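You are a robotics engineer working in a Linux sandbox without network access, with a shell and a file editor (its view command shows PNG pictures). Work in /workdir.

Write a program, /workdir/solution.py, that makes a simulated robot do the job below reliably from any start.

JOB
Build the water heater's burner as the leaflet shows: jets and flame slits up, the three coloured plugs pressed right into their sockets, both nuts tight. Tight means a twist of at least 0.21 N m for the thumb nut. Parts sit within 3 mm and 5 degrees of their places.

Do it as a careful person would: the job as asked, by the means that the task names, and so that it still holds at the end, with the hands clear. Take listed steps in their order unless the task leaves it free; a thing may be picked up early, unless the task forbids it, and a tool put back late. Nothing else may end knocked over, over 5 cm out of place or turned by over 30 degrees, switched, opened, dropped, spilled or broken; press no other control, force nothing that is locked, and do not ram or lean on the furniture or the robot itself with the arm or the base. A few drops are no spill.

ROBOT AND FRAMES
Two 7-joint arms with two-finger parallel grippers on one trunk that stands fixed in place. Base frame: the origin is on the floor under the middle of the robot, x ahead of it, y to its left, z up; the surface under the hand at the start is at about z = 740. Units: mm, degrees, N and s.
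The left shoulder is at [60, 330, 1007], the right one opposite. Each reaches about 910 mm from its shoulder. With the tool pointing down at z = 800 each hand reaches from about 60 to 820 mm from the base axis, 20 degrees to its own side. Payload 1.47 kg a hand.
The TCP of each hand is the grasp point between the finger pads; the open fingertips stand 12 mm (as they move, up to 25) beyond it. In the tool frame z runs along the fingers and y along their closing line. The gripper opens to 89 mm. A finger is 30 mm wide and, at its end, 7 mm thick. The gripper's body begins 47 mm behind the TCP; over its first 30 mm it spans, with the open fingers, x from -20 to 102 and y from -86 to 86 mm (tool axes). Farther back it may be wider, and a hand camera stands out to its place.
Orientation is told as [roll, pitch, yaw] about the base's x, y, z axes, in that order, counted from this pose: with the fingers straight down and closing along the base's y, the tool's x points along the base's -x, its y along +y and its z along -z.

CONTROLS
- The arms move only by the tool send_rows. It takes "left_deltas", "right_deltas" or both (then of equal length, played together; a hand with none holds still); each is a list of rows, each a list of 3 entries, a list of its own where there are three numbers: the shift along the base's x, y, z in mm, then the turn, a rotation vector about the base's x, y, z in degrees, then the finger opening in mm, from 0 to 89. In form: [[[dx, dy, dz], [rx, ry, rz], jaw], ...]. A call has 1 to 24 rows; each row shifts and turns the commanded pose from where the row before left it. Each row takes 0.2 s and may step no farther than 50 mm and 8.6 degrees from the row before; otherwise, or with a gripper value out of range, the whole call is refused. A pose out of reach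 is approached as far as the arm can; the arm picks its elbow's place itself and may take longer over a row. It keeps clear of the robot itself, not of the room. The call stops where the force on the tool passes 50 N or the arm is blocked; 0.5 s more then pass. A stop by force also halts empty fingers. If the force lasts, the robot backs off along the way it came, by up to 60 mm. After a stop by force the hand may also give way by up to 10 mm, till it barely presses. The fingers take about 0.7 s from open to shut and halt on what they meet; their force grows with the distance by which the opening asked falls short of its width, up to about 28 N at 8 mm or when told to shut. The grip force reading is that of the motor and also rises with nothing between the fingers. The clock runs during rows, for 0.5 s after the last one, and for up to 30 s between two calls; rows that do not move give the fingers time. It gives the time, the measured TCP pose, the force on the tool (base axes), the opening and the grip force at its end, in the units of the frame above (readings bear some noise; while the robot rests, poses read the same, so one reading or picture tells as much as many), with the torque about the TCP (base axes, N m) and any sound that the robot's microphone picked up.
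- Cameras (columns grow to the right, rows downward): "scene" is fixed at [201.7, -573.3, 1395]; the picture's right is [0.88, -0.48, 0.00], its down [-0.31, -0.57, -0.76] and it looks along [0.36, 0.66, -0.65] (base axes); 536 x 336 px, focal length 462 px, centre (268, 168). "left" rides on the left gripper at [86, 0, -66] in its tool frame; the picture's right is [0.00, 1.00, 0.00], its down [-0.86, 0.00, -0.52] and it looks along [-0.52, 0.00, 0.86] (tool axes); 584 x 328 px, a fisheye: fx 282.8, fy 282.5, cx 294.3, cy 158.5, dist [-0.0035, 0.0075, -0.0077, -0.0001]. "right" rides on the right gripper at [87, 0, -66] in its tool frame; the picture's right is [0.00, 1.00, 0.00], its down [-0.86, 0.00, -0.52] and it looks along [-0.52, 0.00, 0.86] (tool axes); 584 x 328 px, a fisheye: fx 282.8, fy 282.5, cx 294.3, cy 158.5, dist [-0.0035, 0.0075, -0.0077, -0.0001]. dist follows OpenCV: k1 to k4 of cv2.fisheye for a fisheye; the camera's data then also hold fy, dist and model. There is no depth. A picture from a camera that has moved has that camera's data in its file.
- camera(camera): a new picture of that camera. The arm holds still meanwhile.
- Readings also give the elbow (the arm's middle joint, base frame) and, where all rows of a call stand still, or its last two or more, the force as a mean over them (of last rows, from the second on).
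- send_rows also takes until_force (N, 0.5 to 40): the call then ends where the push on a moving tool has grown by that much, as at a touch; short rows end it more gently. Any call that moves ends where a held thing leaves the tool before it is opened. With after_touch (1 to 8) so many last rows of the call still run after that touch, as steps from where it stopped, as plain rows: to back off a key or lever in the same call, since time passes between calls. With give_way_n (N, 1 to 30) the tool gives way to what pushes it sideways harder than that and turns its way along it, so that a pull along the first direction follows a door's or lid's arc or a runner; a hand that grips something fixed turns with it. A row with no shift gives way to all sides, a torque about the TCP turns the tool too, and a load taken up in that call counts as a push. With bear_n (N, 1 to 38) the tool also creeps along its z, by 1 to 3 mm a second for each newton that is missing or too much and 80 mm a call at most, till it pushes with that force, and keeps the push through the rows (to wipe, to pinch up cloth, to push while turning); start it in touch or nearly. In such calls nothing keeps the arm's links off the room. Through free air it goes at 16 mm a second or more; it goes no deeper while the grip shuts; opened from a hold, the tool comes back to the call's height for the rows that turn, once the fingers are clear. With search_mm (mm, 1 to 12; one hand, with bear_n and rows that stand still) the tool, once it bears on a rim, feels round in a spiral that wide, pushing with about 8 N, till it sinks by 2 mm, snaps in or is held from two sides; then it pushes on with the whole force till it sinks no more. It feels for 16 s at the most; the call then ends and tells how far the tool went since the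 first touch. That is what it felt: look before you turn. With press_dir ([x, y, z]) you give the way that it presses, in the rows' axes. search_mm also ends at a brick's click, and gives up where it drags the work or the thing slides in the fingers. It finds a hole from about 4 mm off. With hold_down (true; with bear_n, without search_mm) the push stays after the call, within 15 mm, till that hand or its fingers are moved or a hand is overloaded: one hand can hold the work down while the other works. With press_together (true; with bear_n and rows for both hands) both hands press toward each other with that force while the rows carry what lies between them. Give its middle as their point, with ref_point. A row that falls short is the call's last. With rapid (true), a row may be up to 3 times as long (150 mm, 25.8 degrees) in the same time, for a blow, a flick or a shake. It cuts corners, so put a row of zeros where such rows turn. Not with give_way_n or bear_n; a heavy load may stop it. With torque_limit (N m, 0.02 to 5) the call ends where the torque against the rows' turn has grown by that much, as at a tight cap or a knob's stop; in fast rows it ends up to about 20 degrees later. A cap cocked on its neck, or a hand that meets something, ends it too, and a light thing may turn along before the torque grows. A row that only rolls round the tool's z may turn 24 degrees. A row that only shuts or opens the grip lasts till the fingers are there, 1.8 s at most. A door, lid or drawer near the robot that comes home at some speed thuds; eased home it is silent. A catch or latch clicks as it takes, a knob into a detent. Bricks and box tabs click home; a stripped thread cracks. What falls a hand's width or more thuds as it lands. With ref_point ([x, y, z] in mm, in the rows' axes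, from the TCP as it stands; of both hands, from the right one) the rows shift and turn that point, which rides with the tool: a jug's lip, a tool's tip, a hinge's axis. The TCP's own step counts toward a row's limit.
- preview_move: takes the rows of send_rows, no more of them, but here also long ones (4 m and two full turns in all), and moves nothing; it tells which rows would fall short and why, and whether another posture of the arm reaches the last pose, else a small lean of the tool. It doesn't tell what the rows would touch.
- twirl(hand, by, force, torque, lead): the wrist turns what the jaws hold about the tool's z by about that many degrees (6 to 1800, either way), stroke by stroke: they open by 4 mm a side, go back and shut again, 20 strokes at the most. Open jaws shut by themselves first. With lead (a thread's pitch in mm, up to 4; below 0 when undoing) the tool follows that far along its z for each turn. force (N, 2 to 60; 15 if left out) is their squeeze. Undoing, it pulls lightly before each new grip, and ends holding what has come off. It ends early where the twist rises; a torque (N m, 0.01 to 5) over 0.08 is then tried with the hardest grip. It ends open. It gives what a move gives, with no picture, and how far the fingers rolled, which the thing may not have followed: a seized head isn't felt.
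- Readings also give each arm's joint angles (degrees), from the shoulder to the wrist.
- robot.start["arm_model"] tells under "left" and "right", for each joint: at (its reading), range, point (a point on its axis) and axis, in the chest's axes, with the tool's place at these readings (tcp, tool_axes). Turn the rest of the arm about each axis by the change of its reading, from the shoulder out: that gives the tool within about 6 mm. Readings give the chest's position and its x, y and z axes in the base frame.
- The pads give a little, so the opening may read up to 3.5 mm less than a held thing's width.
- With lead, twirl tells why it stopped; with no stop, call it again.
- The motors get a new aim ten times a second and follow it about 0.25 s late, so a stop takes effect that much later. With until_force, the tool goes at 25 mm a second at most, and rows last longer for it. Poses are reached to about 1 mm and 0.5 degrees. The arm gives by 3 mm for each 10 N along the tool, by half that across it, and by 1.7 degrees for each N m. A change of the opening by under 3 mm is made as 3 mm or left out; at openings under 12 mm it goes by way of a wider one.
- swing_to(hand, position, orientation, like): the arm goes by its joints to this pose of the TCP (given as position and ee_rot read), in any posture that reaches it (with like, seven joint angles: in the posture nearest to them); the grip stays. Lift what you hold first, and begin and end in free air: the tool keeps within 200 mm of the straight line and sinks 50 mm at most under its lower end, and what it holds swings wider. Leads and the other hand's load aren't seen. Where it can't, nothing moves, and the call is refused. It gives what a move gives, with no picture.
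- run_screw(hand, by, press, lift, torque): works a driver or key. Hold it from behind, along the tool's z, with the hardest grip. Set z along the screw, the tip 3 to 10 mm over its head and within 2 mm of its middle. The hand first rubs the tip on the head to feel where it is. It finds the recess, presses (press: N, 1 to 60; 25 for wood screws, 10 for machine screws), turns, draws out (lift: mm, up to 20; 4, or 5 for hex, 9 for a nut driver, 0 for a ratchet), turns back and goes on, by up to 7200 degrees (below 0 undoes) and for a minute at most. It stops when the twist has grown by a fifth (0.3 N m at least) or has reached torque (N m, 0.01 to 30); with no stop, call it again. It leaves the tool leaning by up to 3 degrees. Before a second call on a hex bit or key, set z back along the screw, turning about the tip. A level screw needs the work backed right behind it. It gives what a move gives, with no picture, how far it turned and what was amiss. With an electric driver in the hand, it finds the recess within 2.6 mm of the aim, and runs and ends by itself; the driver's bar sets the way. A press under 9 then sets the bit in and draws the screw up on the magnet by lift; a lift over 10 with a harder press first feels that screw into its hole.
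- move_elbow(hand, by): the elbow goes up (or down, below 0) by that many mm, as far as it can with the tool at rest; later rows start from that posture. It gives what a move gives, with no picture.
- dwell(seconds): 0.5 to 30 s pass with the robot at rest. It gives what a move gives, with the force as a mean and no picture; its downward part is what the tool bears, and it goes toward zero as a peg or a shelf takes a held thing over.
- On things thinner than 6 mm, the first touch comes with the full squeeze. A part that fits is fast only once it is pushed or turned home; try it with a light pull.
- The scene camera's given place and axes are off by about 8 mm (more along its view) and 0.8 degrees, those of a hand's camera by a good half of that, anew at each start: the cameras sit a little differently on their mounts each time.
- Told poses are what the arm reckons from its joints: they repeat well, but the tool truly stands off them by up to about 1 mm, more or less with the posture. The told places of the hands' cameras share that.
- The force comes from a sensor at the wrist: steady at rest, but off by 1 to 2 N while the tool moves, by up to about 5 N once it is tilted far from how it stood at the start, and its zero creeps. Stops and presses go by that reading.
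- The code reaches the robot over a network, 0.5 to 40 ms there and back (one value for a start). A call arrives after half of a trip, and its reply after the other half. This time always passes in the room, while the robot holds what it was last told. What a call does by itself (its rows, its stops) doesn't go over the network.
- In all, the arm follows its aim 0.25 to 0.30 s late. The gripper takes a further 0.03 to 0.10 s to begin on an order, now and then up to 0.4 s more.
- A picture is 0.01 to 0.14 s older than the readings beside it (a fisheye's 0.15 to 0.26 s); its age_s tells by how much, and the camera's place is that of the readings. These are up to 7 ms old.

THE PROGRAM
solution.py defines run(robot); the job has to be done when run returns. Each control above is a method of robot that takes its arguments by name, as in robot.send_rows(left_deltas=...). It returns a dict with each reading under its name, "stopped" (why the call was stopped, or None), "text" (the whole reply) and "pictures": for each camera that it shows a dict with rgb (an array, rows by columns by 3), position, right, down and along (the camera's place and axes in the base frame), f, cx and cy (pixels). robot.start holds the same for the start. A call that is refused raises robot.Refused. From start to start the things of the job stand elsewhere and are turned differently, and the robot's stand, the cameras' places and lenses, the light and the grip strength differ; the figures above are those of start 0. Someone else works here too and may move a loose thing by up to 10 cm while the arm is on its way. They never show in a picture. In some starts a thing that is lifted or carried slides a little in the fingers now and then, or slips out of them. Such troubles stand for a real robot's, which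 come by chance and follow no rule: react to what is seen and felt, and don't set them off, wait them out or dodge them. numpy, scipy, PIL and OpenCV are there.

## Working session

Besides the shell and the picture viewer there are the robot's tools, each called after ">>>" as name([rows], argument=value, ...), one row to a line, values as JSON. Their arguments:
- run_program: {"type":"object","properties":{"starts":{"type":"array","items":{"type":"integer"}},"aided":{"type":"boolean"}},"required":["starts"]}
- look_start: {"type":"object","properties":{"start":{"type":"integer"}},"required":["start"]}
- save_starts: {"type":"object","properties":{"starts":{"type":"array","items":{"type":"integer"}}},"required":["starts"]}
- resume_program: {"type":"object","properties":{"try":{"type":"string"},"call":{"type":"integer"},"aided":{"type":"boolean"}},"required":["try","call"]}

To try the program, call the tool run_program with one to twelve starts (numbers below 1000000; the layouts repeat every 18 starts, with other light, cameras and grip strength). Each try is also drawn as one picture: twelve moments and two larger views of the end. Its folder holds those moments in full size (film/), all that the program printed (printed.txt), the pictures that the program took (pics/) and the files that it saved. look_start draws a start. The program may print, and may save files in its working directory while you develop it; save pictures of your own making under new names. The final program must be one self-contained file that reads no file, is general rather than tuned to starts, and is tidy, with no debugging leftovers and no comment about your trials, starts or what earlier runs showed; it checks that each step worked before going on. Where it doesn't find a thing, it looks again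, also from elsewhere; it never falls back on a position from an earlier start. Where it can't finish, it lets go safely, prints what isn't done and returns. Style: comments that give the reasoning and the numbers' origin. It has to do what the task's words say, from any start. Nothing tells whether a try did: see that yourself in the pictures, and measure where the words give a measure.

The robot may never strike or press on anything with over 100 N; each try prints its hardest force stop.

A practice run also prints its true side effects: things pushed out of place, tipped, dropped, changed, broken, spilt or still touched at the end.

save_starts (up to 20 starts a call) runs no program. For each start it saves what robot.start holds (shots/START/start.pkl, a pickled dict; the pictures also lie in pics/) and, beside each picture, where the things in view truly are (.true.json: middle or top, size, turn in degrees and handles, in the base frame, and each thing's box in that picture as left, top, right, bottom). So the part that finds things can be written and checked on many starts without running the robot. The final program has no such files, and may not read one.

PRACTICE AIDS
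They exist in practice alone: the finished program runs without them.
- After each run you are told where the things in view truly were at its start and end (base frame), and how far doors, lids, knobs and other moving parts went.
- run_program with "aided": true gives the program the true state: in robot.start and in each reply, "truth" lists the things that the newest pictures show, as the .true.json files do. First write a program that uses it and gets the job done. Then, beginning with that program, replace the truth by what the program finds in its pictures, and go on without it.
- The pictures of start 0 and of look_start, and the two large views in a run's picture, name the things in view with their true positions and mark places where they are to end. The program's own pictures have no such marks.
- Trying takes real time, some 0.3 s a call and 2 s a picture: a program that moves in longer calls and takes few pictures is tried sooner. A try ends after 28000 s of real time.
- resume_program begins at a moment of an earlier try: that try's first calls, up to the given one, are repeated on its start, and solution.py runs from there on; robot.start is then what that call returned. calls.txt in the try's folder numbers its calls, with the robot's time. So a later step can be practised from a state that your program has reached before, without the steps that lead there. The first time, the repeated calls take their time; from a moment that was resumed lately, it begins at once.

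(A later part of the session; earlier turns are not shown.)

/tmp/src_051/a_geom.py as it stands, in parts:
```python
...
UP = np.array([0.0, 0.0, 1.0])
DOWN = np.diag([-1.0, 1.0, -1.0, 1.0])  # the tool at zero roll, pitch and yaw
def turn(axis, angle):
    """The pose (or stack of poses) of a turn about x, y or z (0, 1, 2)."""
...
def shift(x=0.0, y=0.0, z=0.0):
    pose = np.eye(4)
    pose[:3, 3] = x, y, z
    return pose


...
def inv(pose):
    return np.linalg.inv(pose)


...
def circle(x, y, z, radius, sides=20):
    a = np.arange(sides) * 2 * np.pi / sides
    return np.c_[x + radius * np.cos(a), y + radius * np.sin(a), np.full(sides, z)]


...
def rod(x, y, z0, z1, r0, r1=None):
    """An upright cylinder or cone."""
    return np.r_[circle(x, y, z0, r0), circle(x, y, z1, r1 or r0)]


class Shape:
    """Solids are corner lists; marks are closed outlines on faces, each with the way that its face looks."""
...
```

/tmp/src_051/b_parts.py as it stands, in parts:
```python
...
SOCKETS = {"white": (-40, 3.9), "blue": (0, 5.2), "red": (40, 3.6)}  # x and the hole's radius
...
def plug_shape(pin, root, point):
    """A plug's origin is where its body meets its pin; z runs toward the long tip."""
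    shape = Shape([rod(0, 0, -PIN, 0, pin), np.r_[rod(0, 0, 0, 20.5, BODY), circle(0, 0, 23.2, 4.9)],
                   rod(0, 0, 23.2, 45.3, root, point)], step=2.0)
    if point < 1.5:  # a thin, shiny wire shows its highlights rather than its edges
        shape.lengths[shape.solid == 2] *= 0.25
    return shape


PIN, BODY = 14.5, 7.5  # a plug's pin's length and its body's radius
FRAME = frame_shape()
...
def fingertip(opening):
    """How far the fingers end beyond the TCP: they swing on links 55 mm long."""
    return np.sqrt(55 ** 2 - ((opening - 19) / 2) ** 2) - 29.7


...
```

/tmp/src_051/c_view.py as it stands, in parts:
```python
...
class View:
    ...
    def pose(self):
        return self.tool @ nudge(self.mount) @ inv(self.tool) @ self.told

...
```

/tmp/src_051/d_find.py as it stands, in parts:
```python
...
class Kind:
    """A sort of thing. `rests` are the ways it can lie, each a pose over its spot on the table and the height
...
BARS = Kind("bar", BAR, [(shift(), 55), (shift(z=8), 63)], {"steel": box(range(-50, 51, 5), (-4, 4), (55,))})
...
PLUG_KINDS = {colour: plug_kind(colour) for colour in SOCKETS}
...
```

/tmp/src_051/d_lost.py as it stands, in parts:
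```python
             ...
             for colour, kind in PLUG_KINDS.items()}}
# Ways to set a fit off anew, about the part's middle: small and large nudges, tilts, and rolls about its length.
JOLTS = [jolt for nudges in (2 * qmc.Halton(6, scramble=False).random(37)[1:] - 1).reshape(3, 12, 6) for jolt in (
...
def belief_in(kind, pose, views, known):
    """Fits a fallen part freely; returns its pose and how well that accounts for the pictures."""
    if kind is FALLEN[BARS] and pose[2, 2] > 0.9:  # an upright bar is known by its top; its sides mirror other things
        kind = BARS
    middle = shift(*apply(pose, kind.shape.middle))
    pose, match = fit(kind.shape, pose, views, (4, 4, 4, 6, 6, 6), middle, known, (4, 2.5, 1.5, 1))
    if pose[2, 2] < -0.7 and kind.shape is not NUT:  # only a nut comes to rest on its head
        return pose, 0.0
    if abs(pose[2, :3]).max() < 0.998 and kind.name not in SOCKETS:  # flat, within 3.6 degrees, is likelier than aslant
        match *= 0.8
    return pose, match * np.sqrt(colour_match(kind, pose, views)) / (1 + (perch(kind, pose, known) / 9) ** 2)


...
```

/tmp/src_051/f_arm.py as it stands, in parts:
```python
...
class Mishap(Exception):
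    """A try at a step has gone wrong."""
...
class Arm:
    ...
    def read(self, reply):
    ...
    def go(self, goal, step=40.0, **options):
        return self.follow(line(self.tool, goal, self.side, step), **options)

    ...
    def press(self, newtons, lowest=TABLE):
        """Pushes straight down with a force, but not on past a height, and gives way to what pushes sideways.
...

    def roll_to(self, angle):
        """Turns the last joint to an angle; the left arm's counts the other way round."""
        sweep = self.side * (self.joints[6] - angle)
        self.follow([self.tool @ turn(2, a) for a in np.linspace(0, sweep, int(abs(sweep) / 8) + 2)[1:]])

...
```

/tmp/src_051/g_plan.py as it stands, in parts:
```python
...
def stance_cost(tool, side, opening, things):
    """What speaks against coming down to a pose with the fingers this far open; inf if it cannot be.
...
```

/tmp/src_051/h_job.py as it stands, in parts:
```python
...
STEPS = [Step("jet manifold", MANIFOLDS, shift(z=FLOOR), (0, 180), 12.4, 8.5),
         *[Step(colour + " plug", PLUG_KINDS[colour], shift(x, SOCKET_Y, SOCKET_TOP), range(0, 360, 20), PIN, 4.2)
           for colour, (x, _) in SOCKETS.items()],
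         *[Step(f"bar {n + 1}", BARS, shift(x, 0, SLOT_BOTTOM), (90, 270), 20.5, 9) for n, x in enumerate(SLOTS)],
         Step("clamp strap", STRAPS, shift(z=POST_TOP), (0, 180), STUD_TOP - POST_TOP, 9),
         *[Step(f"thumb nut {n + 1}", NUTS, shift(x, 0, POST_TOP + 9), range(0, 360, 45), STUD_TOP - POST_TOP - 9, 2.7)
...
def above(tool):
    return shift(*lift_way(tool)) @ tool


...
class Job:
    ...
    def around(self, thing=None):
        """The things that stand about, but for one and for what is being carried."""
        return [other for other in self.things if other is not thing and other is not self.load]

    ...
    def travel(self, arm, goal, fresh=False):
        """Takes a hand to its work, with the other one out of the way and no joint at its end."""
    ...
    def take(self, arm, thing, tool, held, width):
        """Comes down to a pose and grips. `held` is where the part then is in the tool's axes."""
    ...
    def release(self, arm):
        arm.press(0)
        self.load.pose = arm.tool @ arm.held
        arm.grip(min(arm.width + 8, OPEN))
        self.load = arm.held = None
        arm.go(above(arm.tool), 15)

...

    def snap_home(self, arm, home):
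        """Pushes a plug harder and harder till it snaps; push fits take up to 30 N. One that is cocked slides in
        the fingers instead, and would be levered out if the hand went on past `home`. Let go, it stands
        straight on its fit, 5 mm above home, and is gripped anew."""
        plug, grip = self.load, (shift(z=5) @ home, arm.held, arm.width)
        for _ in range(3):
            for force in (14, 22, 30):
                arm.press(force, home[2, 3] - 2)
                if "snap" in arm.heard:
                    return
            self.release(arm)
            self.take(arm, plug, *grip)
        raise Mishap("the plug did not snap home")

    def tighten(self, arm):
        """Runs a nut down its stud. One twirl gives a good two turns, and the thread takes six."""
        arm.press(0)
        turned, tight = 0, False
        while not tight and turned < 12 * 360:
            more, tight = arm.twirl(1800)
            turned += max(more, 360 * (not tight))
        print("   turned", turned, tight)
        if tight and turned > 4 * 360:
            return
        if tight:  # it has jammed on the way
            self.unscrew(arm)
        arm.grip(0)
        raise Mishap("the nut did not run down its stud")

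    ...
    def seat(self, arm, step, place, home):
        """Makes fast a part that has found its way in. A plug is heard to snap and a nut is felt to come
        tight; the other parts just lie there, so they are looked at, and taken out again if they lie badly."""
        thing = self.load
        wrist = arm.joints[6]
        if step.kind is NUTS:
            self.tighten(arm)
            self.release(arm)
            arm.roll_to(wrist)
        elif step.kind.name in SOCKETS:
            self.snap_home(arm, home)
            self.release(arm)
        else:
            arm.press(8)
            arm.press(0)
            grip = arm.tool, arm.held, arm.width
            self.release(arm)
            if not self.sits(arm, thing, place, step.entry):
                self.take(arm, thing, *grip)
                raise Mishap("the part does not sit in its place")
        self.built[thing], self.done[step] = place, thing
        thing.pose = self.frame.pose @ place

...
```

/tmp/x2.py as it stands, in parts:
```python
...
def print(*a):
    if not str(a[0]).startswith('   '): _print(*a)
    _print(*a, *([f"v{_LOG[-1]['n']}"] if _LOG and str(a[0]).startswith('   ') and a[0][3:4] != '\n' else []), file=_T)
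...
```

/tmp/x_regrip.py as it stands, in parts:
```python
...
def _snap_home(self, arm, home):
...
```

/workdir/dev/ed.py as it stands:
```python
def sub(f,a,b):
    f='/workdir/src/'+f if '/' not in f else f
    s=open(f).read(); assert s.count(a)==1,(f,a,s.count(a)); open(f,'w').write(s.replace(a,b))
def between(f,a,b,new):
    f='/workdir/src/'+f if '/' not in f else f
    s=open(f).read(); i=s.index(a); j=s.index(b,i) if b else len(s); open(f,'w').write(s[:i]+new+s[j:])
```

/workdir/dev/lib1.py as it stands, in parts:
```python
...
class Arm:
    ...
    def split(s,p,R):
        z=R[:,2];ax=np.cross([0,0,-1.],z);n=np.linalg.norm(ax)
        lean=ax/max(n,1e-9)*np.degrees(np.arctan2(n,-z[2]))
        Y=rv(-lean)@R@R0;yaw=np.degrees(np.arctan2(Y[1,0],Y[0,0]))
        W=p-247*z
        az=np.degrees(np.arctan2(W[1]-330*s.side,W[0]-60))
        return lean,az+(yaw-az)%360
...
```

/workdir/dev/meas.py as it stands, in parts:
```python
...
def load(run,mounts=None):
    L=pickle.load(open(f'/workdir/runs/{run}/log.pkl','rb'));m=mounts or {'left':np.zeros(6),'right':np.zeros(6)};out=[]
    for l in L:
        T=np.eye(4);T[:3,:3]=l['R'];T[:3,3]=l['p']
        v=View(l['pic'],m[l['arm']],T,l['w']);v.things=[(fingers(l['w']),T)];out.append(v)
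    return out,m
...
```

```bash
cd /workdir; cat > /tmp/e1.py <<'EOF'
exec(open('dev/ed.py').read())
between('h_job.py', '    def snap_home(self, arm, home):', '    def tighten(self, arm):', '''    def snap_home(self, arm, home):
        """Presses a plug home and lets go. One that is stiff or cocked slides in the fingers instead, and would be
        levered out if the hand went on past `home`. It is then taken by its tip from straight above, so that
        the fingertips come to bear on its shoulder, which stands up to 9 mm high till then."""
        plug, seated = self.load, home @ arm.held
        snapped = arm.push_to_snap(home[2, 3] - 2)
        self.release(arm)
        if not snapped:
            width = np.ptp(plug.shape.solids[2][:, 0])
            tools = shift(*seated[:3, 3] + (SHOULDER + fingertip(width)) * UP) @ turn(2, range(0, 360, 30)) @ DOWN
            tool = min(tools, key=lambda tool: stance_cost(tool, arm.side, arm.jaw, self.around(plug)))
            self.travel(arm, above(tool))
            self.take(arm, plug, shift(z=9) @ tool, inv(tool) @ seated, width)
            snapped = arm.push_to_snap(tool[2, 3] - 5)
            print("   shoulder", snapped, (arm.tool - tool)[:3, 3])
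            self.release(arm)
        if not snapped:
            raise Mishap("the plug did not snap home")

''')
sub('h_job.py', '''            self.snap_home(arm, home)
            self.release(arm)
''', '''            self.snap_home(arm, home)
''')
sub('f_arm.py', '''    def roll_to(self, angle):''', '''    def push_to_snap(self, lowest):
        """Pushes harder and harder, up to the 30 N that a push fit may take; returns whether a snap was heard."""
        for newtons in (14, 22, 30):
            if "snap" not in self.heard:
                self.press(newtons, lowest)
        return "snap" in self.heard

    def roll_to(self, angle):''')
sub('b_parts.py', '''circle(0, 0, 23.2, 4.9)],
                   rod(0, 0, 23.2, 45.3, root, point)], step=2.0)''', '''circle(0, 0, SHOULDER, 4.9)],
                   rod(0, 0, SHOULDER, 45.3, root, point)], step=2.0)''')
sub('b_parts.py', '''PIN, BODY = 14.5, 7.5  # a plug's pin's length and its body's radius''', '''PIN, BODY, SHOULDER = 14.5, 7.5, 23.2  # a plug's pin's length, and its body's radius and length''')
EOF
cat dev/ed.py; python3 /tmp/e1.py; sed -n '/^def turn/,/^def /p;/^def shift/,/^def /p' src/a_geom.py; sed -n '/^def fit(/,/^def /p' src/c_view.py
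```

```text
def sub(f,a,b):
    f='/workdir/src/'+f if '/' not in f else f
    s=open(f).read(); assert s.count(a)==1,(f,a,s.count(a)); open(f,'w').write(s.replace(a,b))
def between(f,a,b,new):
    f='/workdir/src/'+f if '/' not in f else f
    s=open(f).read(); i=s.index(a); j=s.index(b,i) if b else len(s); open(f,'w').write(s[:i]+new+s[j:])
def turn(axis, angle):
    """The pose (or stack of poses) of a turn about x, y or z (0, 1, 2)."""
    angle = np.radians(angle)
    i, j = (axis + 1) % 3, (axis + 2) % 3
    pose = np.tile(np.eye(4), np.shape(angle) + (1, 1))
    pose[..., i, i] = pose[..., j, j] = np.cos(angle)
    pose[..., j, i], pose[..., i, j] = np.sin(angle), -np.sin(angle)
    return pose


def shift(x=0.0, y=0.0, z=0.0):
def shift(x=0.0, y=0.0, z=0.0):
    pose = np.eye(4)
    pose[:3, 3] = x, y, z
    return pose


def nudge(six):
def fit(shape, pose, views, doubt=FLAT, axes=None, others=(), widths=(3, 2, 1.3, 0.9, 0.9), mount_doubt=FIXED):
    """Moves a shape till its edges lie on those of the pictures; returns its pose and the match (0 to 1).

    `doubt` is that of the first guess, along and about `axes` (a pose; the base's axes at the shape if
    left out). `others` may hide it. With `mount_doubt` the views are of one camera, whose
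    correction is fitted too, in place."""
    local = inv(pose) @ (shift(*pose[:3, 3]) if axes is None else axes)
    turned, lever = local[:3, :3], np.radians(np.cross(local[:3, 3], local[:3, :3].T).T)
    basis = np.block([[turned, lever], [np.zeros((3, 3)), turned]]) * doubt
    total = np.zeros(12)
    for width in widths:
        edges = [Edges(view, shape, pose, others, width) for view in views]
        slopes = np.concatenate([np.c_[e.by_pose @ basis, e.by_mount * mount_doubt] for e in edges])
        offset, trust, weight = np.concatenate([[e.offset, e.trust, e.weight] for e in edges], 1)
        step = np.zeros(12)
        for _ in range(6):
            pull = weight * trust / (width ** 2 + 4 * (offset - slopes @ step) ** 2)
            step = np.linalg.solve(slopes.T @ (slopes * pull[:, None]) + np.eye(12), slopes.T @ (pull * offset) - total)
        total += step
        pose = pose @ nudge(basis @ step[:6])
        views[0].mount += step[6:] * mount_doubt
    hits = weight * trust * np.exp(-((offset - slopes @ step) ** 2))
    return pose, hits.sum() / (weight.sum() + 5)


def best_of(fits):
```

```bash
cd /workdir; cat > /tmp/e2.py <<'EOF'
exec(open('dev/ed.py').read())
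sub('f_arm.py', '''            if "snap" not in self.heard:
                self.press(newtons, lowest)
        return "snap" in self.heard
''', '''            self.press(newtons, lowest)
            if "snap" in self.heard:
                return True
        return False
''')
sub('d_lost.py', '''# Ways to set a fit off anew,''', '''# A plug stands upright only in its socket, which hides all of its pin but 4 mm, give or take as much.
PLUGGED = {colour: Kind(colour, Shape([np.maximum(solid, [-9, -9, -4]) for solid in kind.shape.solids], step=2.0),
                        kind.rests, {colour: kind.paint[colour]}) for colour, kind in PLUG_KINDS.items()}
# Ways to set a fit off anew,''')
sub('d_lost.py', '''        kind = BARS
    middle =''', '''        kind = BARS
    elif kind.name in SOCKETS and pose[2, 2] > 0.9:
        kind = PLUGGED[kind.name]
    middle =''')
EOF
python3 /tmp/e2.py
cat > /tmp/x_stand.py <<'EOF'
del STEPS[4:]
_seen = set(); _snap_home = Job.snap_home; _pts = Arm.push_to_snap
def _sh(self, arm, home):
    name = self.load.kind.name
    if name not in _seen:
        _seen.add(name); arm.press(3); self.release(arm); raise Mishap('staged')
    _snap_home(self, arm, home)
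def _p(self, lowest):
    if self.width > 12:
        self.press(4); return "snap" in self.heard
    return _pts(self, lowest)
Job.snap_home = _sh; Arm.push_to_snap = _p
EOF
python3 dev/build.py dev/hook.py /tmp/x_stand.py; python3 -c "import solution"
```

```text
(no output)
```

>>> run_program(starts=[3033,3028], aided=true)

```text
start 3033: the program ran to its end; ended at 1459 s after 765 calls; force stops 1, the hardest at 50 N; side effects: none; picture: runs/053_start3033/film.png
truly, at the start (base frame, mm): burner frame middle [605.0, -100.0, 794.0], turned -90.0 degrees; jet manifold middle [717.0, -104.0, 753.0], turned -91.0 degrees; burner bar middle [573.0, 171.0, 775.0], turned -116.0 degrees; burner bar middle [558.0, 141.0, 775.0], turned -116.0 degrees; burner bar middle [543.0, 111.0, 775.0], turned -116.0 degrees; burner bar middle [595.0, -318.0, 775.0], turned -97.0 degrees; burner bar middle [591.0, -351.0, 775.0], turned -97.0 degrees; burner bar middle [587.0, -385.0, 775.0], turned -97.0 degrees; clamp strap middle [782.0, -75.0, 756.0], turned -94.0 degrees; thumb nut middle [698.0, 120.0, 747.0], turned -55.0 degrees; thumb nut middle [664.0, 62.0, 747.0], turned -173.0 degrees; pilot nozzle middle [624.0, -257.0, 747.0], turned 175.0 degrees; spark plug middle [799.0, -251.0, 747.0], turned -55.0 degrees; flame probe middle [784.0, -354.0, 747.0], turned 177.0 degrees; pepper pot middle [388.0, 265.0, 769.0], turned 90.0 degrees; vinegar bottle middle [498.0, 260.0, 793.0], turned -90.0 degrees
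truly, at the end (base frame, mm): burner frame middle [605.0, -100.0, 794.0], turned -90.0 degrees; jet manifold middle [622.0, -100.0, 757.0], turned 90.0 degrees; burner bar middle [573.0, 171.0, 775.0], turned -116.0 degrees; burner bar middle [558.0, 141.0, 775.0], turned -116.0 degrees; burner bar middle [543.0, 111.0, 775.0], turned -116.0 degrees; burner bar middle [595.0, -318.0, 775.0], turned -97.0 degrees; burner bar middle [591.0, -351.0, 775.0], turned -97.0 degrees; burner bar middle [587.0, -385.0, 775.0], turned -97.0 degrees; clamp strap middle [782.0, -75.0, 756.0], turned -94.0 degrees; thumb nut middle [698.0, 120.0, 747.0], turned -55.0 degrees; thumb nut middle [664.0, 62.0, 747.0], turned -173.0 degrees; pilot nozzle middle [543.0, -100.0, 807.0], turned -122.0 degrees; spark plug middle [544.0, -60.0, 807.0], turned 115.0 degrees; flame probe middle [544.0, -139.0, 807.0], turned 172.0 degrees; cruet stand middle [448.0, 425.0, 756.0], turned -90.0 degrees; cruet handle middle [593.0, 425.0, 826.0], turned 90.0 degrees
white plug: staged
blue plug: staged
red plug: staged
The burner is built.
real s 1353

start 3028: the program ran to its end; ended at 3280 s after 1768 calls; force stops 0; side effects: none; picture: runs/053_start3028/film.png
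truly, at the start (base frame, mm): burner frame middle [517.0, -166.0, 794.0], turned 18.0 degrees; jet manifold middle [735.0, -141.0, 753.0], turned -94.0 degrees; burner bar middle [474.0, 86.0, 775.0], turned -115.0 degrees; burner bar middle [459.0, 55.0, 775.0], turned -115.0 degrees; burner bar middle [445.0, 24.0, 775.0], turned -115.0 degrees; burner bar middle [596.0, -372.0, 775.0], turned -90.0 degrees; burner bar middle [596.0, -406.0, 775.0], turned -90.0 degrees; burner bar middle [596.0, -440.0, 775.0], turned -90.0 degrees; clamp strap middle [807.0, -147.0, 756.0], turned -89.0 degrees; thumb nut middle [615.0, 86.0, 747.0], turned 53.0 degrees; thumb nut middle [702.0, 27.0, 747.0], turned 86.0 degrees; pilot nozzle middle [769.0, -309.0, 747.0], turned -8.0 degrees; spark plug middle [857.0, -390.0, 747.0], turned 146.0 degrees; flame probe middle [761.0, -379.0, 747.0], turned 106.0 degrees; filter housing middle [553.0, -500.0, 793.0], turned 90.0 degrees; slotted block middle [459.0, 55.0, 751.0], turned -115.0 degrees
truly, at the end (base frame, mm): burner frame middle [512.0, -168.0, 794.0], turned 16.0 degrees; jet manifold middle [507.0, -151.0, 757.0], turned -164.0 degrees; burner bar middle [474.0, 86.0, 775.0], turned -115.0 degrees; burner bar middle [459.0, 55.0, 775.0], turned -115.0 degrees; burner bar middle [445.0, 24.0, 775.0], turned -115.0 degrees; burner bar middle [596.0, -372.0, 775.0], turned -90.0 degrees; burner bar middle [596.0, -406.0, 775.0], turned -90.0 degrees; burner bar middle [596.0, -440.0, 775.0], turned -90.0 degrees; clamp strap middle [807.0, -147.0, 756.0], turned -89.0 degrees; thumb nut middle [615.0, 86.0, 747.0], turned 53.0 degrees; thumb nut middle [702.0, 27.0, 747.0], turned 86.0 degrees; pilot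 nozzle middle [529.0, -227.0, 807.0], turned -54.0 degrees; spark plug middle [491.0, -238.0, 807.0], turned -77.0 degrees; flame probe middle [567.0, -216.0, 807.0], turned -34.0 degrees; filter housing middle [553.0, -500.0, 793.0], turned 90.0 degrees; cruet stand middle [448.0, 375.0, 756.0], turned -90.0 degrees
jet manifold: the fingers did not close on the part
white plug: staged
blue plug: staged
red plug: staged
red plug: the plug did not snap home
red plug: the plug did not snap home
red plug: the plug did not snap home
red plug: the plug did not snap home
red plug: the plug did not snap home
red plug: the plug did not snap home
red plug: the plug did not snap home
Stopped: the plug did not snap home.
Not done: red plug
real s 3160
```

```bash
cd /workdir; for r in 3033 3028; do echo == $r; grep -v "^  #\|^  fit\|^  tru" runs/053_start$r/trace.txt | grep -v "   held\|   touch\|^   $" | sed -n '/white plug/,$p' | cut -c1-130 | head -75; done
```

```text
== 3033
white plug
   plan R 15.0 0 True 50 v125
   pick [-0.5 -0.5  0. ] 0.2 0.36 v131
white plug: staged
   survey 2 [-1.   0.4] 0.52 v216
   stock [] v216
   seek [544.8 -62.7 813.2] [544.3 -59.5 815.9] 1 0.28 v229
   seek [610.6 -24.1 777.3] [609.1 -26.5 777.2] 66 0.07 v244
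   seek [612.  -37.2 776.5] [606.9 -40.  759.4] 63 0.06 v259
   seek [612.8 -75.  782.2] [596.2 -59.3 765.6] 104 0.08 v274
   plan L 15.0 0 True 39 v274
   pick [-0.7  0.6  0. ] 1.3 0.39 v283
      heard: snap
   shoulder True [-0.2  0.1  0.2] v283
blue plug
   plan R 60 0 False 3 v283
   pick [ 1.1 -0.7  0. ] 0.1 0.27 v321
   plan L 15.0 0 True 50 v331
   pick [ 4.8 -1.9  0. ] 0.1 0.39 v346
blue plug: staged
   survey 2 [ 0.5 -0.5] 0.48 v431
   stock [] v431
   seek [ 544.8 -100.   812.5] [ 544.7 -100.   811.9] 0 0.26 v444
   seek [613.7 -99.4 780.4] [ 608.5 -105.2  770.7] 93 0.03 v459
   seek [616.9 -29.4 801.6] [614.4 -25.1 793. ] 97 0.02 v474
   seek [613.4 -58.8 779.6] [612.4 -75.3 772. ] 84 0.03 v489
   plan L 15.0 0 True 40 v489
   pick [-0.3 -0.   0. ] 0.1 0.25 v500
      heard: snap
   shoulder True [ 2.3  0.3 -2.3] v500
red plug
   plan R 15.0 0 False 10 v500
   pick [ 0.2 -1.5  0. ] 1.3 0.42 v549
   plan L 15.0 0 True 50 v559
   pick [-3.4  0.8  0. ] 0.3 0.4 v574
red plug: staged
   survey 2 [ 1.2 -0.3] 0.48 v655
   stock [] v655
   seek [ 543.7 -138.6  813.4] [ 543.9 -139.8  813.4] 1 0.25 v668
   seek [ 617.4 -180.8  833.7] [ 614.7 -183.7  834. ] 71 0.03 v683
   seek [629.  -33.9 774.8] [629.9 -33.7 769.4] 109 0.04 v698
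   seek [ 614.9 -166.3  778.6] [ 615.1 -175.7  772.2] 79 0.03 v713
   plan L 15.0 0 True 39 v713
   pick [-0.8  0.4  0. ] 0.2 0.31 v724
      heard: snap
   shoulder True [-0.2  0.3 -0.9] v724
The burner is built.
real s 1353
== 3028
white plug
   plan R 15.0 0 False 30 v215
   pick [ 0.3 -0.9  0. ] 0.4 0.5 v223
   plan R 15.0 0 True 40 v234
   pick [-4.7 -0.6  0. ] 0.5 0.48 v247
white plug: staged
   survey 2 [0.  1.1] 0.63 v325
   stock [] v325
   seek [ 497.2 -235.8  813.8] [ 497.1 -236.3  812.2] 1 0.4 v338
   seek [ 435.7 -155.7  768.1] [ 438.8 -152.   765.3] 107 0.07 v353
   seek [ 501.1 -232.7  802.6] [ 501.9 -229.   804. ] 76 0.05 v368
   seek [ 461.1 -146.2  766. ] [ 459.6 -148.   762.9] 90 0.06 v383
   plan R 15.0 0 True 40 v383
   pick [ 0.  -0.4  0. ] 0.2 0.3 v393
      heard: snap
   shoulder True [0.5 0.1 0.2] v393
blue plug
   plan R 15.0 0 False 10 v393
   pick [-0.  -0.6  0. ] 0.0 0.64 v431
   plan R 15.0 0 True 50 v441
   pick [ 0.4 -1.6  0. ] 0.2 0.5 v454
blue plug: staged
   survey 2 [0.  1.2] 0.63 v533
   stock [] v533
   seek [ 534.6 -224.3  811.8] [ 534.5 -224.6  812.4] 1 0.37 v546
   seek [ 516.1 -222.5  825.4] [ 515.9 -224.8  828.2] 108 0.06 v561
   seek [ 463.8 -147.2  768.2] [ 460.4 -145.1  758.8] 121 0.03 v576
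   seek [ 490.8 -138.5  765.6] [ 490.3 -137.2  760.7] 125 0.03 v591
   plan R 15.0 0 True 40 v591
   pick [-0.3 -0.3  0. ] 0.2 0.35 v601
      heard: snap
   shoulder True [ 1.4  0.3 -0. ] v601
red plug
   plan R 15.0 0 True 50 v601
   pick [-0.  -0.4  0. ] 0.2 0.4 v640
red plug: staged
   survey 2 [0.  1.5] 0.65 v718
   stock [] v718
   seek [ 572.8 -212.2  815.6] [ 573.  -212.5  815. ] 1 0.31 v731
   seek [ 608.  -358.9  753.4] [ 611.5 -357.2  757.7] 98 0.08 v746
   seek [ 453.4 -172.1  771.4] [ 459.6 -169.9  766.3] 105 0.02 v761
   seek [ 525.6 -155.3  768.1] [ 529.7 -154.   771.4] 114 0.04 v776
   plan R 15.0 0 True 40 v776
   pick [-0.1 -0.3  0. ] 0.0 0.28 v786
   shoulder False [ 2.1 -0.   4.5] v786
      heard: snap
red plug: the plug did not snap home
   survey 2 [-0.  -0.3] 0.62 v874
   stock [] v874
   seek [ 577.6 -209.4  809.6] [ 571.9 -213.3  806.6] 1 0.23 v887
   seek [ 594.8 -365.8  742.9] [ 585.1 -360.8  750.2] 96 0.06 v902
   seek [ 446.5 -181.7  776.2] [ 444.  -183.2  774.8] 87 0.04 v917
   seek [ 471.1 -170.8  777.8] [ 466.1 -178.   766.2] 127 0.03 v932
   plan R 15.0 0 True 30 v932
   pick [ 0.2 -0.6  0. ] 0.7 0.3 v941
   shoulder False [ 1.4 -1.  -0.2] v941
red plug: the plug did not snap home
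   survey 2 [-0.6 -0. ] 0.63 v1030
   stock [] v1030
   seek [ 571.4 -213.   806.9] [ 571.  -213.5  806.8] 2 0.24 v1043
   seek [ 485.7 -135.3  749.8] [ 486.6 -134.8  752.4] 98 0.04 v1058
   seek [ 458.  -144.3  754.9] [ 457.4 -142.5  753.5] 95 0.03 v1073
   seek [ 515.8 -123.4  748.2] [ 514.  -126.7  752.8] 86 0.03 v1088
   plan R 15.0 0 True 39 v1088
   pick [ 0.2 -0.4  0. ] 0.2 0.29 v1098
   shoulder False [ 2.5  0.7 -0.8] v1098
red plug: the plug did not snap home
   survey 2 [-0.3 -0.3] 0.65 v1190
   stock [] v1190
   seek [ 575.  -216.8  807.3] [ 570.6 -214.1  806.5] 2 0.21 v1203
   seek [ 598.1 -373.7  809. ] [ 596.5 -372.5  806.6] 83 0.03 v1218
   seek [ 614.2 -373.6  809.2] [ 613.2 -374.2  808.2] 90 0.04 v1233
   seek [ 435.9 -183.8  770.9] [ 434.5 -187.1  765.9] 96 0.03 v1248
   plan R 15.0 0 True 29 v1248
   pick [ 0.1 -0.7  0. ] 0.3 0.33 v1257
```

```bash
cd /workdir; n=$(grep -n "shoulder False" runs/053_start3028/trace.txt | head -1| cut -d: -f1); sed -n "$((n-40)),$((n+9))p" runs/053_start3028/trace.txt | cut -c1-170; echo; n=$(grep -n "50 N\|passed" runs/053_start3033/trace.txt | head -1| cut -d: -f1); sed -n "$((n-14)),$((n+6))p" runs/053_start3033/trace.txt | cut -c1-220
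```

```text
  fit fitted red v[783, 786] match 0.27 moved [-0.5  0.1  0. ] rot [-0. -0. -0.] at [ 569.5 -215.5  799.6]
  fit fitted red v[783, 786] match 0.32 moved [-0.1  1.2  0. ] rot [-0.  -0.  -0.1] at [ 572.9 -217.1  799.6]
  fit fitted red v[783, 786] match 0.21 moved [1.1 0.4 0. ] rot [0. 0. 0.] at [ 568.2 -212.5  799.6]
  fit fitted red v[783, 786] match 0.46 moved [-0.1 -0.3  0.2] rot [-0. -0. -0.] at [ 572.6 -213.   799.8]
  fit fitted red v[783, 786] match 0.28 moved [ 0.4 -0.1 -0. ] rot [0. 0. 0.] at [ 576.1 -215.4  799.6]
  fit fitted red v[783, 786] match 0.25 moved [ 0.   0.1 -0. ] rot [-0.  -0.  -0.1] at [ 569.7 -209.9  799.6]
  fit fitted red v[783, 786] match 0.30 moved [-0.3 -0.  -0.1] rot [-0. -0. -0.] at [ 575.1 -209.7  799.5]
  fit fitted red v[783, 786] match 0.28 moved [-0.5 -0.4  0. ] rot [-0.  -0.  -0.1] at [ 577.8 -212.8  799.6]
  fit fitted red v[783, 786] match 0.22 moved [-0.5  0.4  0. ] rot [-0. -0. -0.] at [ 571.9 -206.6  799.6]
  fit fitted red v[783, 786] match 0.20 moved [ 0.7 -0.5 -0.1] rot [-0.  -0.  -0.1] at [ 578.8 -207.2  799.5]
  fit fitted red v[783, 786] match 0.22 moved [-0.1 -0.  -0. ] rot [0. 0. 0.] at [ 581.  -209.5  799.6]
  fit fitted red v[783, 786] match 0.27 moved [-0.2  0.9  0. ] rot [0. 0. 0.] at [ 574.9 -203.1  799.6]
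  fit fitted red v[783, 786] match 0.20 moved [-0.3  0.3  0.1] rot [0.  0.  0.1] at [ 580.5 -203.5  799.7]
  fit fitted red v[783, 786] match 0.24 moved [-0.4 -0.7 -0. ] rot [0.  0.  0.1] at [ 583.4 -207.2  799.6]
  fit fitted red v[783, 786] match 0.28 moved [ 0.3  0.2 -0. ] rot [-0. -0. -0.] at [ 578.1 -200.9  799.6]
   pick [-0.1 -0.3  0. ] 0.0 0.28 v786
  #787 r send_ n1 d[ -0.4  -0.6 -19.4] j38.0 {} -> p[ 589.6 -226.7  851. ] F[0.2 0.4 0. ] T[-0.08, 0.02, 0.04] w37.6 
  #788 r send_ n11 d[ -0.9  -0.5 -30.2] j38.0 {'until_force': 5} -> p[ 588.7 -227.   821.2] F[0.4 0.3 0. ] T[-0.07, 0.05, 0.05] w37.6 
  #789 r send_ n3 d[0. 0. 0.] j0.0 {} -> p[ 588.7 -227.   821.2] F[0.3 0.3 0.1] T[-0.07, 0.0, 0.03] w15.2 
  #790 r send_ n4 d[-0.3  0.2 -1.2] j0.0 {} -> p[ 588.8 -226.8  821.2] F[ 1.3 -1.2  2.3] T[-0.08, 0.03, 0.04] w15.2 
  #791 r send_ n3 d[0. 0. 0.] j23.2 {} -> p[ 588.4 -226.7  820.3] F[0.3 0.2 0. ] T[-0.05, 0.04, 0.03] w23.5 
  #792 r send_ n4 d[ 0.7  0.8 50. ] j23.2 {} -> p[ 588.8 -225.9  869.6] F[ 0.1 -0.2 -0.1] T[-0.01, 0.02, 0.0] w23.5 
  #793 r send_ n24 d[-14.9  12.1  19. ] j23.2 {} -> p[ 575.3 -214.3  889.6] F[-0.2  0.2  0. ] T[-0.05, -0.05, -0.01] w23.5  q[ 18  16  -7 108   5  56  -2]
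  #794 r send_ n2 d[-2.6  1.5  0.6] j23.2 {} -> p[ 572.  -211.5  890.2] F[-0.2  0.4 -0.2] T[-0.06, -0.03, -0.01] w23.5 
  #795 r send_ n1 d[  0.7  -1.3 -11. ] j23.2 {} -> p[ 572.2 -214.   879.2] F[0.1 0.1 0.1] T[-0.02, 0.0, -0.01] w23.5 
  #796 r send_ n11 d[  0.5   1.2 -30. ] j23.2 {'until_force': 5} -> p[ 572.2 -212.   849.6] F[ 0.3 -0.1  0. ] T[0.0, 0.03, -0.01] w23.5 
  #797 r send_ n3 d[0. 0. 0.] j0.0 {} -> p[ 572.2 -212.2  849.6] F[ 0.3 -0.2  0.2] T[-0.04, 0.04, -0.01] w5.5 
  #798 r send_ n4 d[ 0.  -0.1 -5.1] j0.0 {} -> p[ 573.1 -212.4  847.7] F[-0.7 -0.5  4.6] T[-0.08, 0.06, -0.02] w5.5 
  #799 r send_ n4 d[-0.2 -0.2 -3.5] j0.0 {} -> p[ 574.2 -212.6  847.4] F[-2.3 -1.5 10.8] T[-0.08, 0.07, -0.01] w5.5 
  #800 r send_ n4 d[-0.4 -0.3 -1.3] j0.0 {} -> p[ 574.3 -212.6  847.4] F[-2.3 -1.1 12.1] T[-0.1, 0.02, -0.01] w5.5 
  #801 r send_ n4 d[-0.4 -0.3 -0.8] j0.0 {} -> p[ 574.2 -212.6  847.3] F[-1.2 -0.6 13. ] T[-0.07, 0.05, -0.03] w5.5 
  #802 r send_ n4 d[-0.2 -0.2 -3.4] j0.0 {} -> p[ 574.8 -212.5  846.1] F[-2.4 -1.  16.2] T[-0.09, 0.08, -0.02] w5.5 
  #803 r send_ n4 d[-0.5 -0.3 -2.2] j0.0 {} -> p[ 574.9 -212.6  845.7] F[-2.3 -0.5 17.5] T[-0.09, 0.06, -0.02] w5.5 
  #804 r send_ n4 d[-0.4 -0.2 -1.8] j0.0 {} -> p[ 574.9 -212.6  845.2] F[-2.2 -0.2 20. ] T[-0.09, 0.04, -0.02] w5.5 
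  #805 r send_ n4 d[-0.4 -0.1 -0.9] j0.0 {} -> p[ 575.1 -212.7  845.1] F[-3.  -0.4 21.5] T[-0.09, 0.07, -0.02] w5.5 
  #806 r send_ n4 d[-0.6 -0.1 -0.3] j0.0 {} -> p[ 575.1 -212.8  845.1] F[-2.7 -0.5 21.6] T[-0.07, 0.1, -0.02] w5.5 
  #807 r send_ n4 d[-0.5 -0.2 -0.3] j0.0 {} -> p[ 574.9 -212.7  845.1] F[-0.4 -0.6 20.6] T[-0.08, -0.01, -0.01] w5.5 
  #808 r send_ n4 d[-0.1 -0.2 -3.5] j0.0 {} -> p[ 575.1 -212.9  844.9] F[-4.3 -0.4 27.6] T[-0.1, 0.14, -0.03] w5.5 
  #809 r send_ n4 d[-0.8 -0.1 -1. ] j0.0 {} -> p[ 574.9 -212.8  844.8] F[-1.9 -0.8 26.9] T[-0.05, 0.06, -0.02] w5.5 
  #810 r send_ n4 d[-0.4 -0.2 -1.3] j0.0 {} -> p[ 574.8 -212.8  844.7] F[-1.9 -0.8 29.5] T[-0.03, 0.04, -0.01] w5.5 
   shoulder False [ 2.1 -0.   4.5] v786
  #811 r send_ n4 d[-0.5 -0.2 10.5] j0.0 {} -> p[ 570.9 -213.8  839.5] F[4.8 2.4 5. ] T[0.06, -0.12, -0.02] w5.5 
      heard: snap
  #812 r send_ n4 d[0.8 0.4 1.6] j0.0 {} -> p[ 570.9 -213.7  839.6] F[4.2 1.8 2.8] T[0.05, -0.06, -0.01] w5.5 
  #813 r send_ n4 d[0.7 0.3 0.9] j0.0 {} -> p[ 570.7 -213.8  839.6] F[4.4 1.9 1.5] T[0.03, -0.1, -0.01] w5.5 
  #814 r send_ n4 d[0.8 0.3 0.4] j0.0 {} -> p[ 570.8 -213.7  839.6] F[2.9 1.2 2.2] T[0.04, -0.05, -0.01] w5.5 
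  #815 r send_ n4 d[0.5 0.1 0.6] j0.0 {} -> p[ 571.  -213.6  839.6] F[0.8 0.4 3.3] T[0.02, 0.01, -0.01] w5.5 
  #816 r send_ n3 d[0. 0. 0.] j13.5 {} -> p[ 570.2 -214.9  838.1] F[-0.3  0.2 -0.3] T[-0.03, -0.05, -0.02] w14.1 
  #817 r send_ n4 d[-0.   0.1 50. ] j13.5 {} -> p[ 569.6 -214.7  888.1] F[0.  0.  0.1] T[0.01, 0.0, -0.02] w14.1 
red plug: the plug did not snap home

  #732 l send_ n1 d[  0.8  -0.6 -10.2] j22.8 {} -> p[ 542.3 -139.7  878. ] F[0.2 0.4 0. ] T[-0.11, 0.03, 0.03] w22.8 
  #733 l send_ n10 d[  0.5  -0.1 -29.8] j22.8 {'until_force': 5} -> p[ 542.4 -139.7  848.4] F[0.4 0.  0.2] T[-0.05, 0.05, 0.03] w22.8 
  #734 l send_ n3 d[0. 0. 0.] j0.0 {} -> p[ 542.5 -139.6  848.6] F[0.5 0.3 0.5] T[-0.05, 0.04, 0.03] w5.5 
  #735 l send_ n4 d[ 0.1  0.  -4.9] j0.0 {} -> p[ 543.3 -140.8  848. ] F[-1.   1.2  6.4] T[0.01, 0.05, 0.02] w5.5 
  #736 l send_ n4 d[-0.2  0.2 -2.8] j0.0 {} -> p[ 543.5 -140.8  848. ] F[-1.3  1.3  8.8] T[-0.03, 0.1, 0.03] w5.5 
  #737 l send_ n4 d[-0.3  0.2 -1.9] j0.0 {} -> p[ 543.3 -140.7  847.8] F[-0.8  1.  11.2] T[-0.03, 0.06, 0.03] w5.5 
  #738 l send_ n4 d[-0.2  0.1 -1. ] j0.0 {} -> p[ 543.3 -140.8  847.7] F[-1.1  1.3 12.2] T[-0.03, 0.07, 0.03] w5.5 
  #739 l send_ n4 d[-0.2  0.2 -3.6] j0.0 {} -> p[ 543.3 -141.   847.4] F[-0.9  1.3 15.5] T[-0.06, 0.08, 0.04] w5.5 
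  #740 l send_ n4 d[-0.2  0.2 -2.4] j0.0 {} -> p[ 543.3 -140.8  845.2] F[-1.   1.3 16.2] T[-0.05, 0.05, 0.03] w5.5 
  #741 l send_ n4 d[-0.2  0.2 -2.1] j0.0 {} -> p[ 543.4 -140.8  843.6] F[-1.2  0.9 16.5] T[-0.08, 0.1, 0.03] w5.5 
  #742 l send_ n4 d[-0.2  0.1 -2. ] j0.0 {} -> p[ 543.1 -140.9  842.9] F[-0.9  1.  17.5] T[-0.13, 0.07, 0.02] w5.5 
  #743 l send_ n4 d[-0.2  0.1 -1.7] j0.0 {} -> p[ 543.  -141.   842.8] F[-2.   1.9 20.2] T[-0.06, 0.08, 0.02] w5.5 
  #744 l send_ n4 d[-0.4  0.3 -0.7] j0.0 {} -> p[ 543.  -141.   842.6] F[-1.8  1.7 20.2] T[-0.04, 0.1, 0.02] w5.5 
  #745 l send_ n4 d[-0.4  0.3 -0.7] j0.0 {} -> p[ 542.8 -140.8  842.4] F[-0.8  1.2 21.2] T[-0.07, 0.06, 0.02] w5.5 
  #746 l send_ n4 d[-0.2  0.2 -3.2] j0.0 {} -> p[ 542.4 -139.3  838.5] F[0.3 0.1 0.8] T[-0.09, 0.01, 0.02] w5.5 the force on the tool passed its limit at 50 N (the readings are from after
      heard: snap
  #747 l send_ n4 d[  0.1  -0.1 -10.5] j0.0 {} -> p[ 543.4 -139.9  838.5] F[-5.1  5.  15.4] T[0.09, 0.21, 0.02] w5.5 
  #748 l send_ n4 d[-0.9  0.8 -5.3] j0.0 {} -> p[ 543.5 -140.   838.5] F[-5.1  5.4 21.3] T[0.06, 0.26, 0.02] w5.5 
  #749 l send_ n4 d[-0.9  0.9 -3.1] j0.0 {} -> p[ 543.4 -140.   838.4] F[-5.4  6.  24.7] T[0.12, 0.27, 0.03] w5.5 
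  #750 l send_ n4 d[-1.   1.  -1.9] j0.0 {} -> p[ 543.2 -139.9  838.4] F[-4.7  4.8 26.5] T[0.08, 0.22, 0.03] w5.5 
  #751 l send_ n4 d[-0.9  0.8 -1.3] j0.0 {} -> p[ 542.9 -139.7  838.4] F[-3.3  3.1 26.8] T[-0.03, 0.16, 0.02] w5.5 
```

```bash
cd /workdir; cat > /tmp/sn.py <<'EOF'
exec(open('/workdir/dev/t_snap.py').read().split("z=np.array")[0])
for c in ('white','blue','red'):
    R=[r for r in rows if r[1].startswith(c) and len(r[3])>1]
    F=np.array([max(x[2] for x in r[3][:-1]) for r in R]);print(c,len(R),np.percentile(F,[0,10,25,50,75,90,97,100]).round(1), 'z before',np.percentile([r[3][-2][0] for r in R],[5,25,50,75,95]))
EOF
python3 /tmp/sn.py 02 03 042 044; for r in 3033 3028; do for n in $(grep -n "shoulder True" runs/053_start$r/trace.txt | cut -d: -f1 | head -2); do sed -n "$((n-13)),$((n))p" runs/053_start$r/trace.txt | cut -c1-130; done; done
```

```text
white 75 [ 8.2 11.7 12.4 13.6 15.  15.6 16.7 20.1] z before [3.2  3.4  3.8  4.15 4.8 ]
blue 72 [10.  11.3 11.9 12.4 13.2 14.  16.6 33.7] z before [2.1   3.4   3.7   4.    4.245]
red 69 [10.5 11.9 12.7 13.8 15.1 16.8 36.4 37.5] z before [1.12 3.2  3.6  3.8  4.42]
  #293 l send_ n11 d[ -0.4  -0.4 -30.5] j22.8 {'until_force': 5} -> p[544.6 -57.7 846.8] F[ 0.1 -0.5 -0.2] T[0.06, 0.02, 0.03] w22
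  #294 l send_ n3 d[0. 0. 0.] j0.0 {} -> p[544.3 -58.1 847.5] F[ 0.  -0.1  0.8] T[0.0, 0.05, 0.03] w2.4 
  #295 l send_ n4 d[-0.  -0.  -4.7] j0.0 {} -> p[544.5 -58.5 846. ] F[-0.9  1.1  5. ] T[0.04, 0.07, 0.03] w2.4 
  #296 l send_ n4 d[-0.2  0.2 -3.2] j0.0 {} -> p[544.7 -58.3 845.3] F[-0.9  0.9  8. ] T[0.08, 0.13, 0.03] w2.4 
  #297 l send_ n4 d[-0.2  0.2 -2.1] j0.0 {} -> p[544.9 -58.4 844.6] F[-1.7  1.8 11.4] T[0.11, 0.12, 0.03] w2.4 
  #298 l send_ n4 d[-0.3  0.3 -0.9] j0.0 {} -> p[544.9 -58.4 844.6] F[-1.6  1.8 11.2] T[0.11, 0.13, 0.03] w2.4 
  #299 l send_ n4 d[-0.3  0.3 -1. ] j0.0 {} -> p[544.6 -58.3 844.3] F[-0.9  2.  12.5] T[0.09, 0.09, 0.03] w2.4 
  #300 l send_ n4 d[-0.2  0.4 -3.4] j0.0 {} -> p[544.1 -58.5 839.4] F[-1.1  0.1  9.9] T[0.0, 0.03, 0.02] w2.4 
      heard: snap
  #301 l send_ n4 d[-0.2  0.  -4.3] j0.0 {} -> p[544.1 -58.5 839.4] F[-2.5  2.3 17.1] T[0.1, 0.09, 0.01] w2.4 
  #302 l send_ n4 d[-0.5  0.4 -1.7] j0.0 {} -> p[544.1 -58.6 839.4] F[-3.   2.8 18.5] T[0.12, 0.11, 0.02] w2.4 
  #303 l send_ n4 d[-0.6  0.5 -1.2] j0.0 {} -> p[544.  -58.6 839.3] F[-2.5  3.2 21. ] T[0.13, 0.08, 0.01] w2.4 
  #304 l send_ n4 d[-0.5  0.6 -0.3] j0.0 {} -> p[543.7 -58.5 839.3] F[-0.4  0.6 20.1] T[0.03, 0.02, 0.01] w2.4 
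   shoulder True [-0.2  0.1  0.2] v283
  #520 l send_ n4 d[-0.2  0.2 -2.5] j0.0 {} -> p[547.3 -99.7 845.3] F[-0.1  1.1 15.5] T[0.01, 0.04, 0.04] w9.2 
  #521 l send_ n4 d[-0.1  0.2 -2.4] j0.0 {} -> p[547.4 -99.8 843.4] F[-0.4  1.2 16.1] T[0.04, 0.04, 0.03] w9.2 
  #522 l send_ n4 d[-0.1  0.2 -2.2] j0.0 {} -> p[547.6 -99.8 843.3] F[-1.7  1.2 18.5] T[0.04, 0.04, 0.03] w9.2 
  #523 l send_ n4 d[-0.4  0.2 -1.3] j0.0 {} -> p[547.7 -99.8 843.1] F[-1.3  1.4 20.7] T[0.06, 0.07, 0.03] w9.2 
  #524 l send_ n4 d[-0.3  0.2 -3.4] j0.0 {} -> p[ 547.8 -100.2  843.1] F[-1.4  1.8 23.7] T[0.06, 0.09, 0.01] w8.8 
  #525 l send_ n4 d[-0.3  0.3 -2.3] j0.0 {} -> p[ 547.9 -100.1  842.8] F[-2.7  1.9 26.6] T[0.06, 0.15, 0.0] w8.8 
  #526 l send_ n4 d[-0.6  0.3 -1.2] j0.0 {} -> p[547.8 -99.6 842.4] F[-1.8  1.4 27.3] T[0.05, 0.08, 0.0] w8.8 
  #527 l send_ n4 d[-0.4  0.2 -1. ] j0.0 {} -> p[547.8 -99.6 842.3] F[-1.6  1.3 27.6] T[0.04, 0.07, 0.0] w8.8 
  #528 l send_ n4 d[-0.4  0.2 -0.9] j0.0 {} -> p[547.8 -99.6 842.1] F[-2.   1.7 28.7] T[0.05, 0.11, 0.0] w8.8 
  #529 l send_ n4 d[-0.4  0.3 -0.5] j0.0 {} -> p[547.4 -99.8 839.7] F[-1.5  1.2 26.2] T[0.04, -0.05, -0.01] w8.8 
  #530 l send_ n4 d[-0.3  0.2 -1.4] j0.0 {} -> p[547.1 -99.4 838.3] F[-1.4  0.9 26.3] T[0.03, -0.06, 0.01] w8.8 
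      heard: snap
  #531 l send_ n4 d[-0.3  0.1 -1.4] j0.0 {} -> p[547.  -99.3 838.3] F[-0.9  1.3 28.6] T[0.01, -0.02, 0.02] w8.8 
   shoulder True [ 2.3  0.3 -2.3] v500
  #407 r send_ n4 d[-0.6 -0.1 -2.4] j0.0 {} -> p[ 498.9 -236.8  847. ] F[-2.9 -1.4 11.8] T[0.0, 0.17, 0.01] w2.4 
  #408 r send_ n4 d[-0.6 -0.2 -0.8] j0.0 {} -> p[ 498.7 -236.9  846.8] F[-2.9 -1.3 11.7] T[-0.01, 0.15, 0.01] w2.4 
  #409 r send_ n4 d[-0.6 -0.2 -0.8] j0.0 {} -> p[ 498.5 -237.1  846.4] F[-2.5  0.2 12.7] T[0.04, 0.17, 0.01] w2.4 
  #410 r send_ n4 d[-0.5  0.1 -0.5] j0.0 {} -> p[ 498.3 -236.9  846.3] F[-2.2 -0.6 12.9] T[-0.02, 0.13, 0.0] w2.4 
  #411 r send_ n4 d[-0.4 -0.1 -3.3] j0.0 {} -> p[ 498.5 -236.3  845.3] F[-2.2  0.  16.4] T[0.02, 0.16, 0.0] w2.4 
  #412 r send_ n4 d[-0.4  0.  -2. ] j0.0 {} -> p[ 498.7 -236.6  843.7] F[-3.4  0.4 17.8] T[0.07, 0.19, -0.01] w2.4 
  #413 r send_ n4 d[-0.7  0.1 -1.5] j0.0 {} -> p[ 498.4 -236.4  843.3] F[-3.4 -0.5 20.8] T[0.03, 0.15, 0.0] w2.4 
  #414 r send_ n4 d[-0.7 -0.1 -0.4] j0.0 {} -> p[ 498.5 -236.3  843.2] F[-3.1 -0.5 20.5] T[0.03, 0.16, 0.0] w2.4 
  #415 r send_ n4 d[-0.6 -0.1 -0.5] j0.0 {} -> p[ 497.6 -236.8  839.5] F[ 0.6 -0.1 14. ] T[0.1, 0.01, 0.0] w2.4 
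      heard: snap
  #416 r send_ n4 d[ 0.1  0.  -2.9] j0.0 {} -> p[ 497.6 -236.8  839.5] F[-1.5 -0.2 19.1] T[0.04, 0.08, 0.0] w2.4 
  #417 r send_ n4 d[-0.3 -0.  -1. ] j0.0 {} -> p[ 497.7 -236.9  839.4] F[-2.7 -0.6 21.1] T[0.05, 0.1, 0.0] w2.4 
  #418 r send_ n4 d[-0.5 -0.1 -0.3] j0.0 {} -> p[ 497.7 -236.8  839.4] F[-1.7 -1.8 20.9] T[0.02, 0.13, 0.01] w2.4 
   shoulder True [0.5 0.1 0.2] v393
  #614 r send_ n3 d[0. 0. 0.] j0.0 {} -> p[ 534.7 -224.4  848.7] F[ 0.9 -0.3  0.1] T[0.02, -0.02, -0.01] w9.2 
  #615 r send_ n4 d[ 0.2 -0.  -5. ] j0.0 {} -> p[ 535.7 -224.2  848. ] F[-1.1 -0.3  7.7] T[-0.01, 0.14, -0.01] w9.2 
  #616 r send_ n4 d[-0.2 -0.  -2.3] j0.0 {} -> p[ 536.1 -224.1  847. ] F[-1.5 -0.9 10.8] T[-0.09, 0.08, -0.03] w9.2 
  #617 r send_ n4 d[-0.3 -0.1 -1.2] j0.0 {} -> p[ 536.1 -223.9  846.9] F[-1.6 -1.  11.4] T[-0.06, 0.11, -0.01] w9.2 
  #618 r send_ n4 d[-0.3 -0.1 -1. ] j0.0 {} -> p[ 536.2 -223.7  846.7] F[-2.1 -1.  12.7] T[-0.09, 0.13, -0.02] w9.2 
  #619 r send_ n4 d[-0.4 -0.1 -3.4] j0.0 {} -> p[ 535.7 -224.1  841.5] F[-0.1  0.   9.7] T[0.03, 0.07, -0.02] w9.2 
      heard: snap
  #620 r send_ n4 d[-0.   0.  -4.5] j0.0 {} -> p[ 535.9 -224.   841. ] F[-2.9 -1.7 15.4] T[-0.03, 0.12, -0.02] w9.2 
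  #621 r send_ n4 d[-0.5 -0.3 -2.4] j0.0 {} -> p[ 536.1 -223.8  839.7] F[-2.8 -1.3 17.7] T[-0.05, 0.19, -0.01] w8.8 
  #622 r send_ n4 d[-0.5 -0.2 -1.6] j0.0 {} -> p[ 535.9 -223.8  839.5] F[-2.4 -1.  19.3] T[-0.02, 0.18, -0.02] w8.8 
  #623 r send_ n4 d[-0.4 -0.1 -1. ] j0.0 {} -> p[ 535.9 -223.9  839.4] F[-3.  -1.2 21. ] T[-0.01, 0.21, -0.02] w8.8 
  #624 r send_ n4 d[-0.5 -0.2 -0.4] j0.0 {} -> p[ 535.9 -223.9  839.4] F[-3.  -1.2 20.8] T[-0.01, 0.2, -0.02] w8.8 
  #625 r send_ n4 d[-0.5 -0.2 -0.5] j0.0 {} -> p[ 535.6 -224.   839.3] F[-2.6 -0.6 22.1] T[-0.04, 0.18, -0.02] w8.8 
   shoulder True [ 1.4  0.3 -0. ] v601
```

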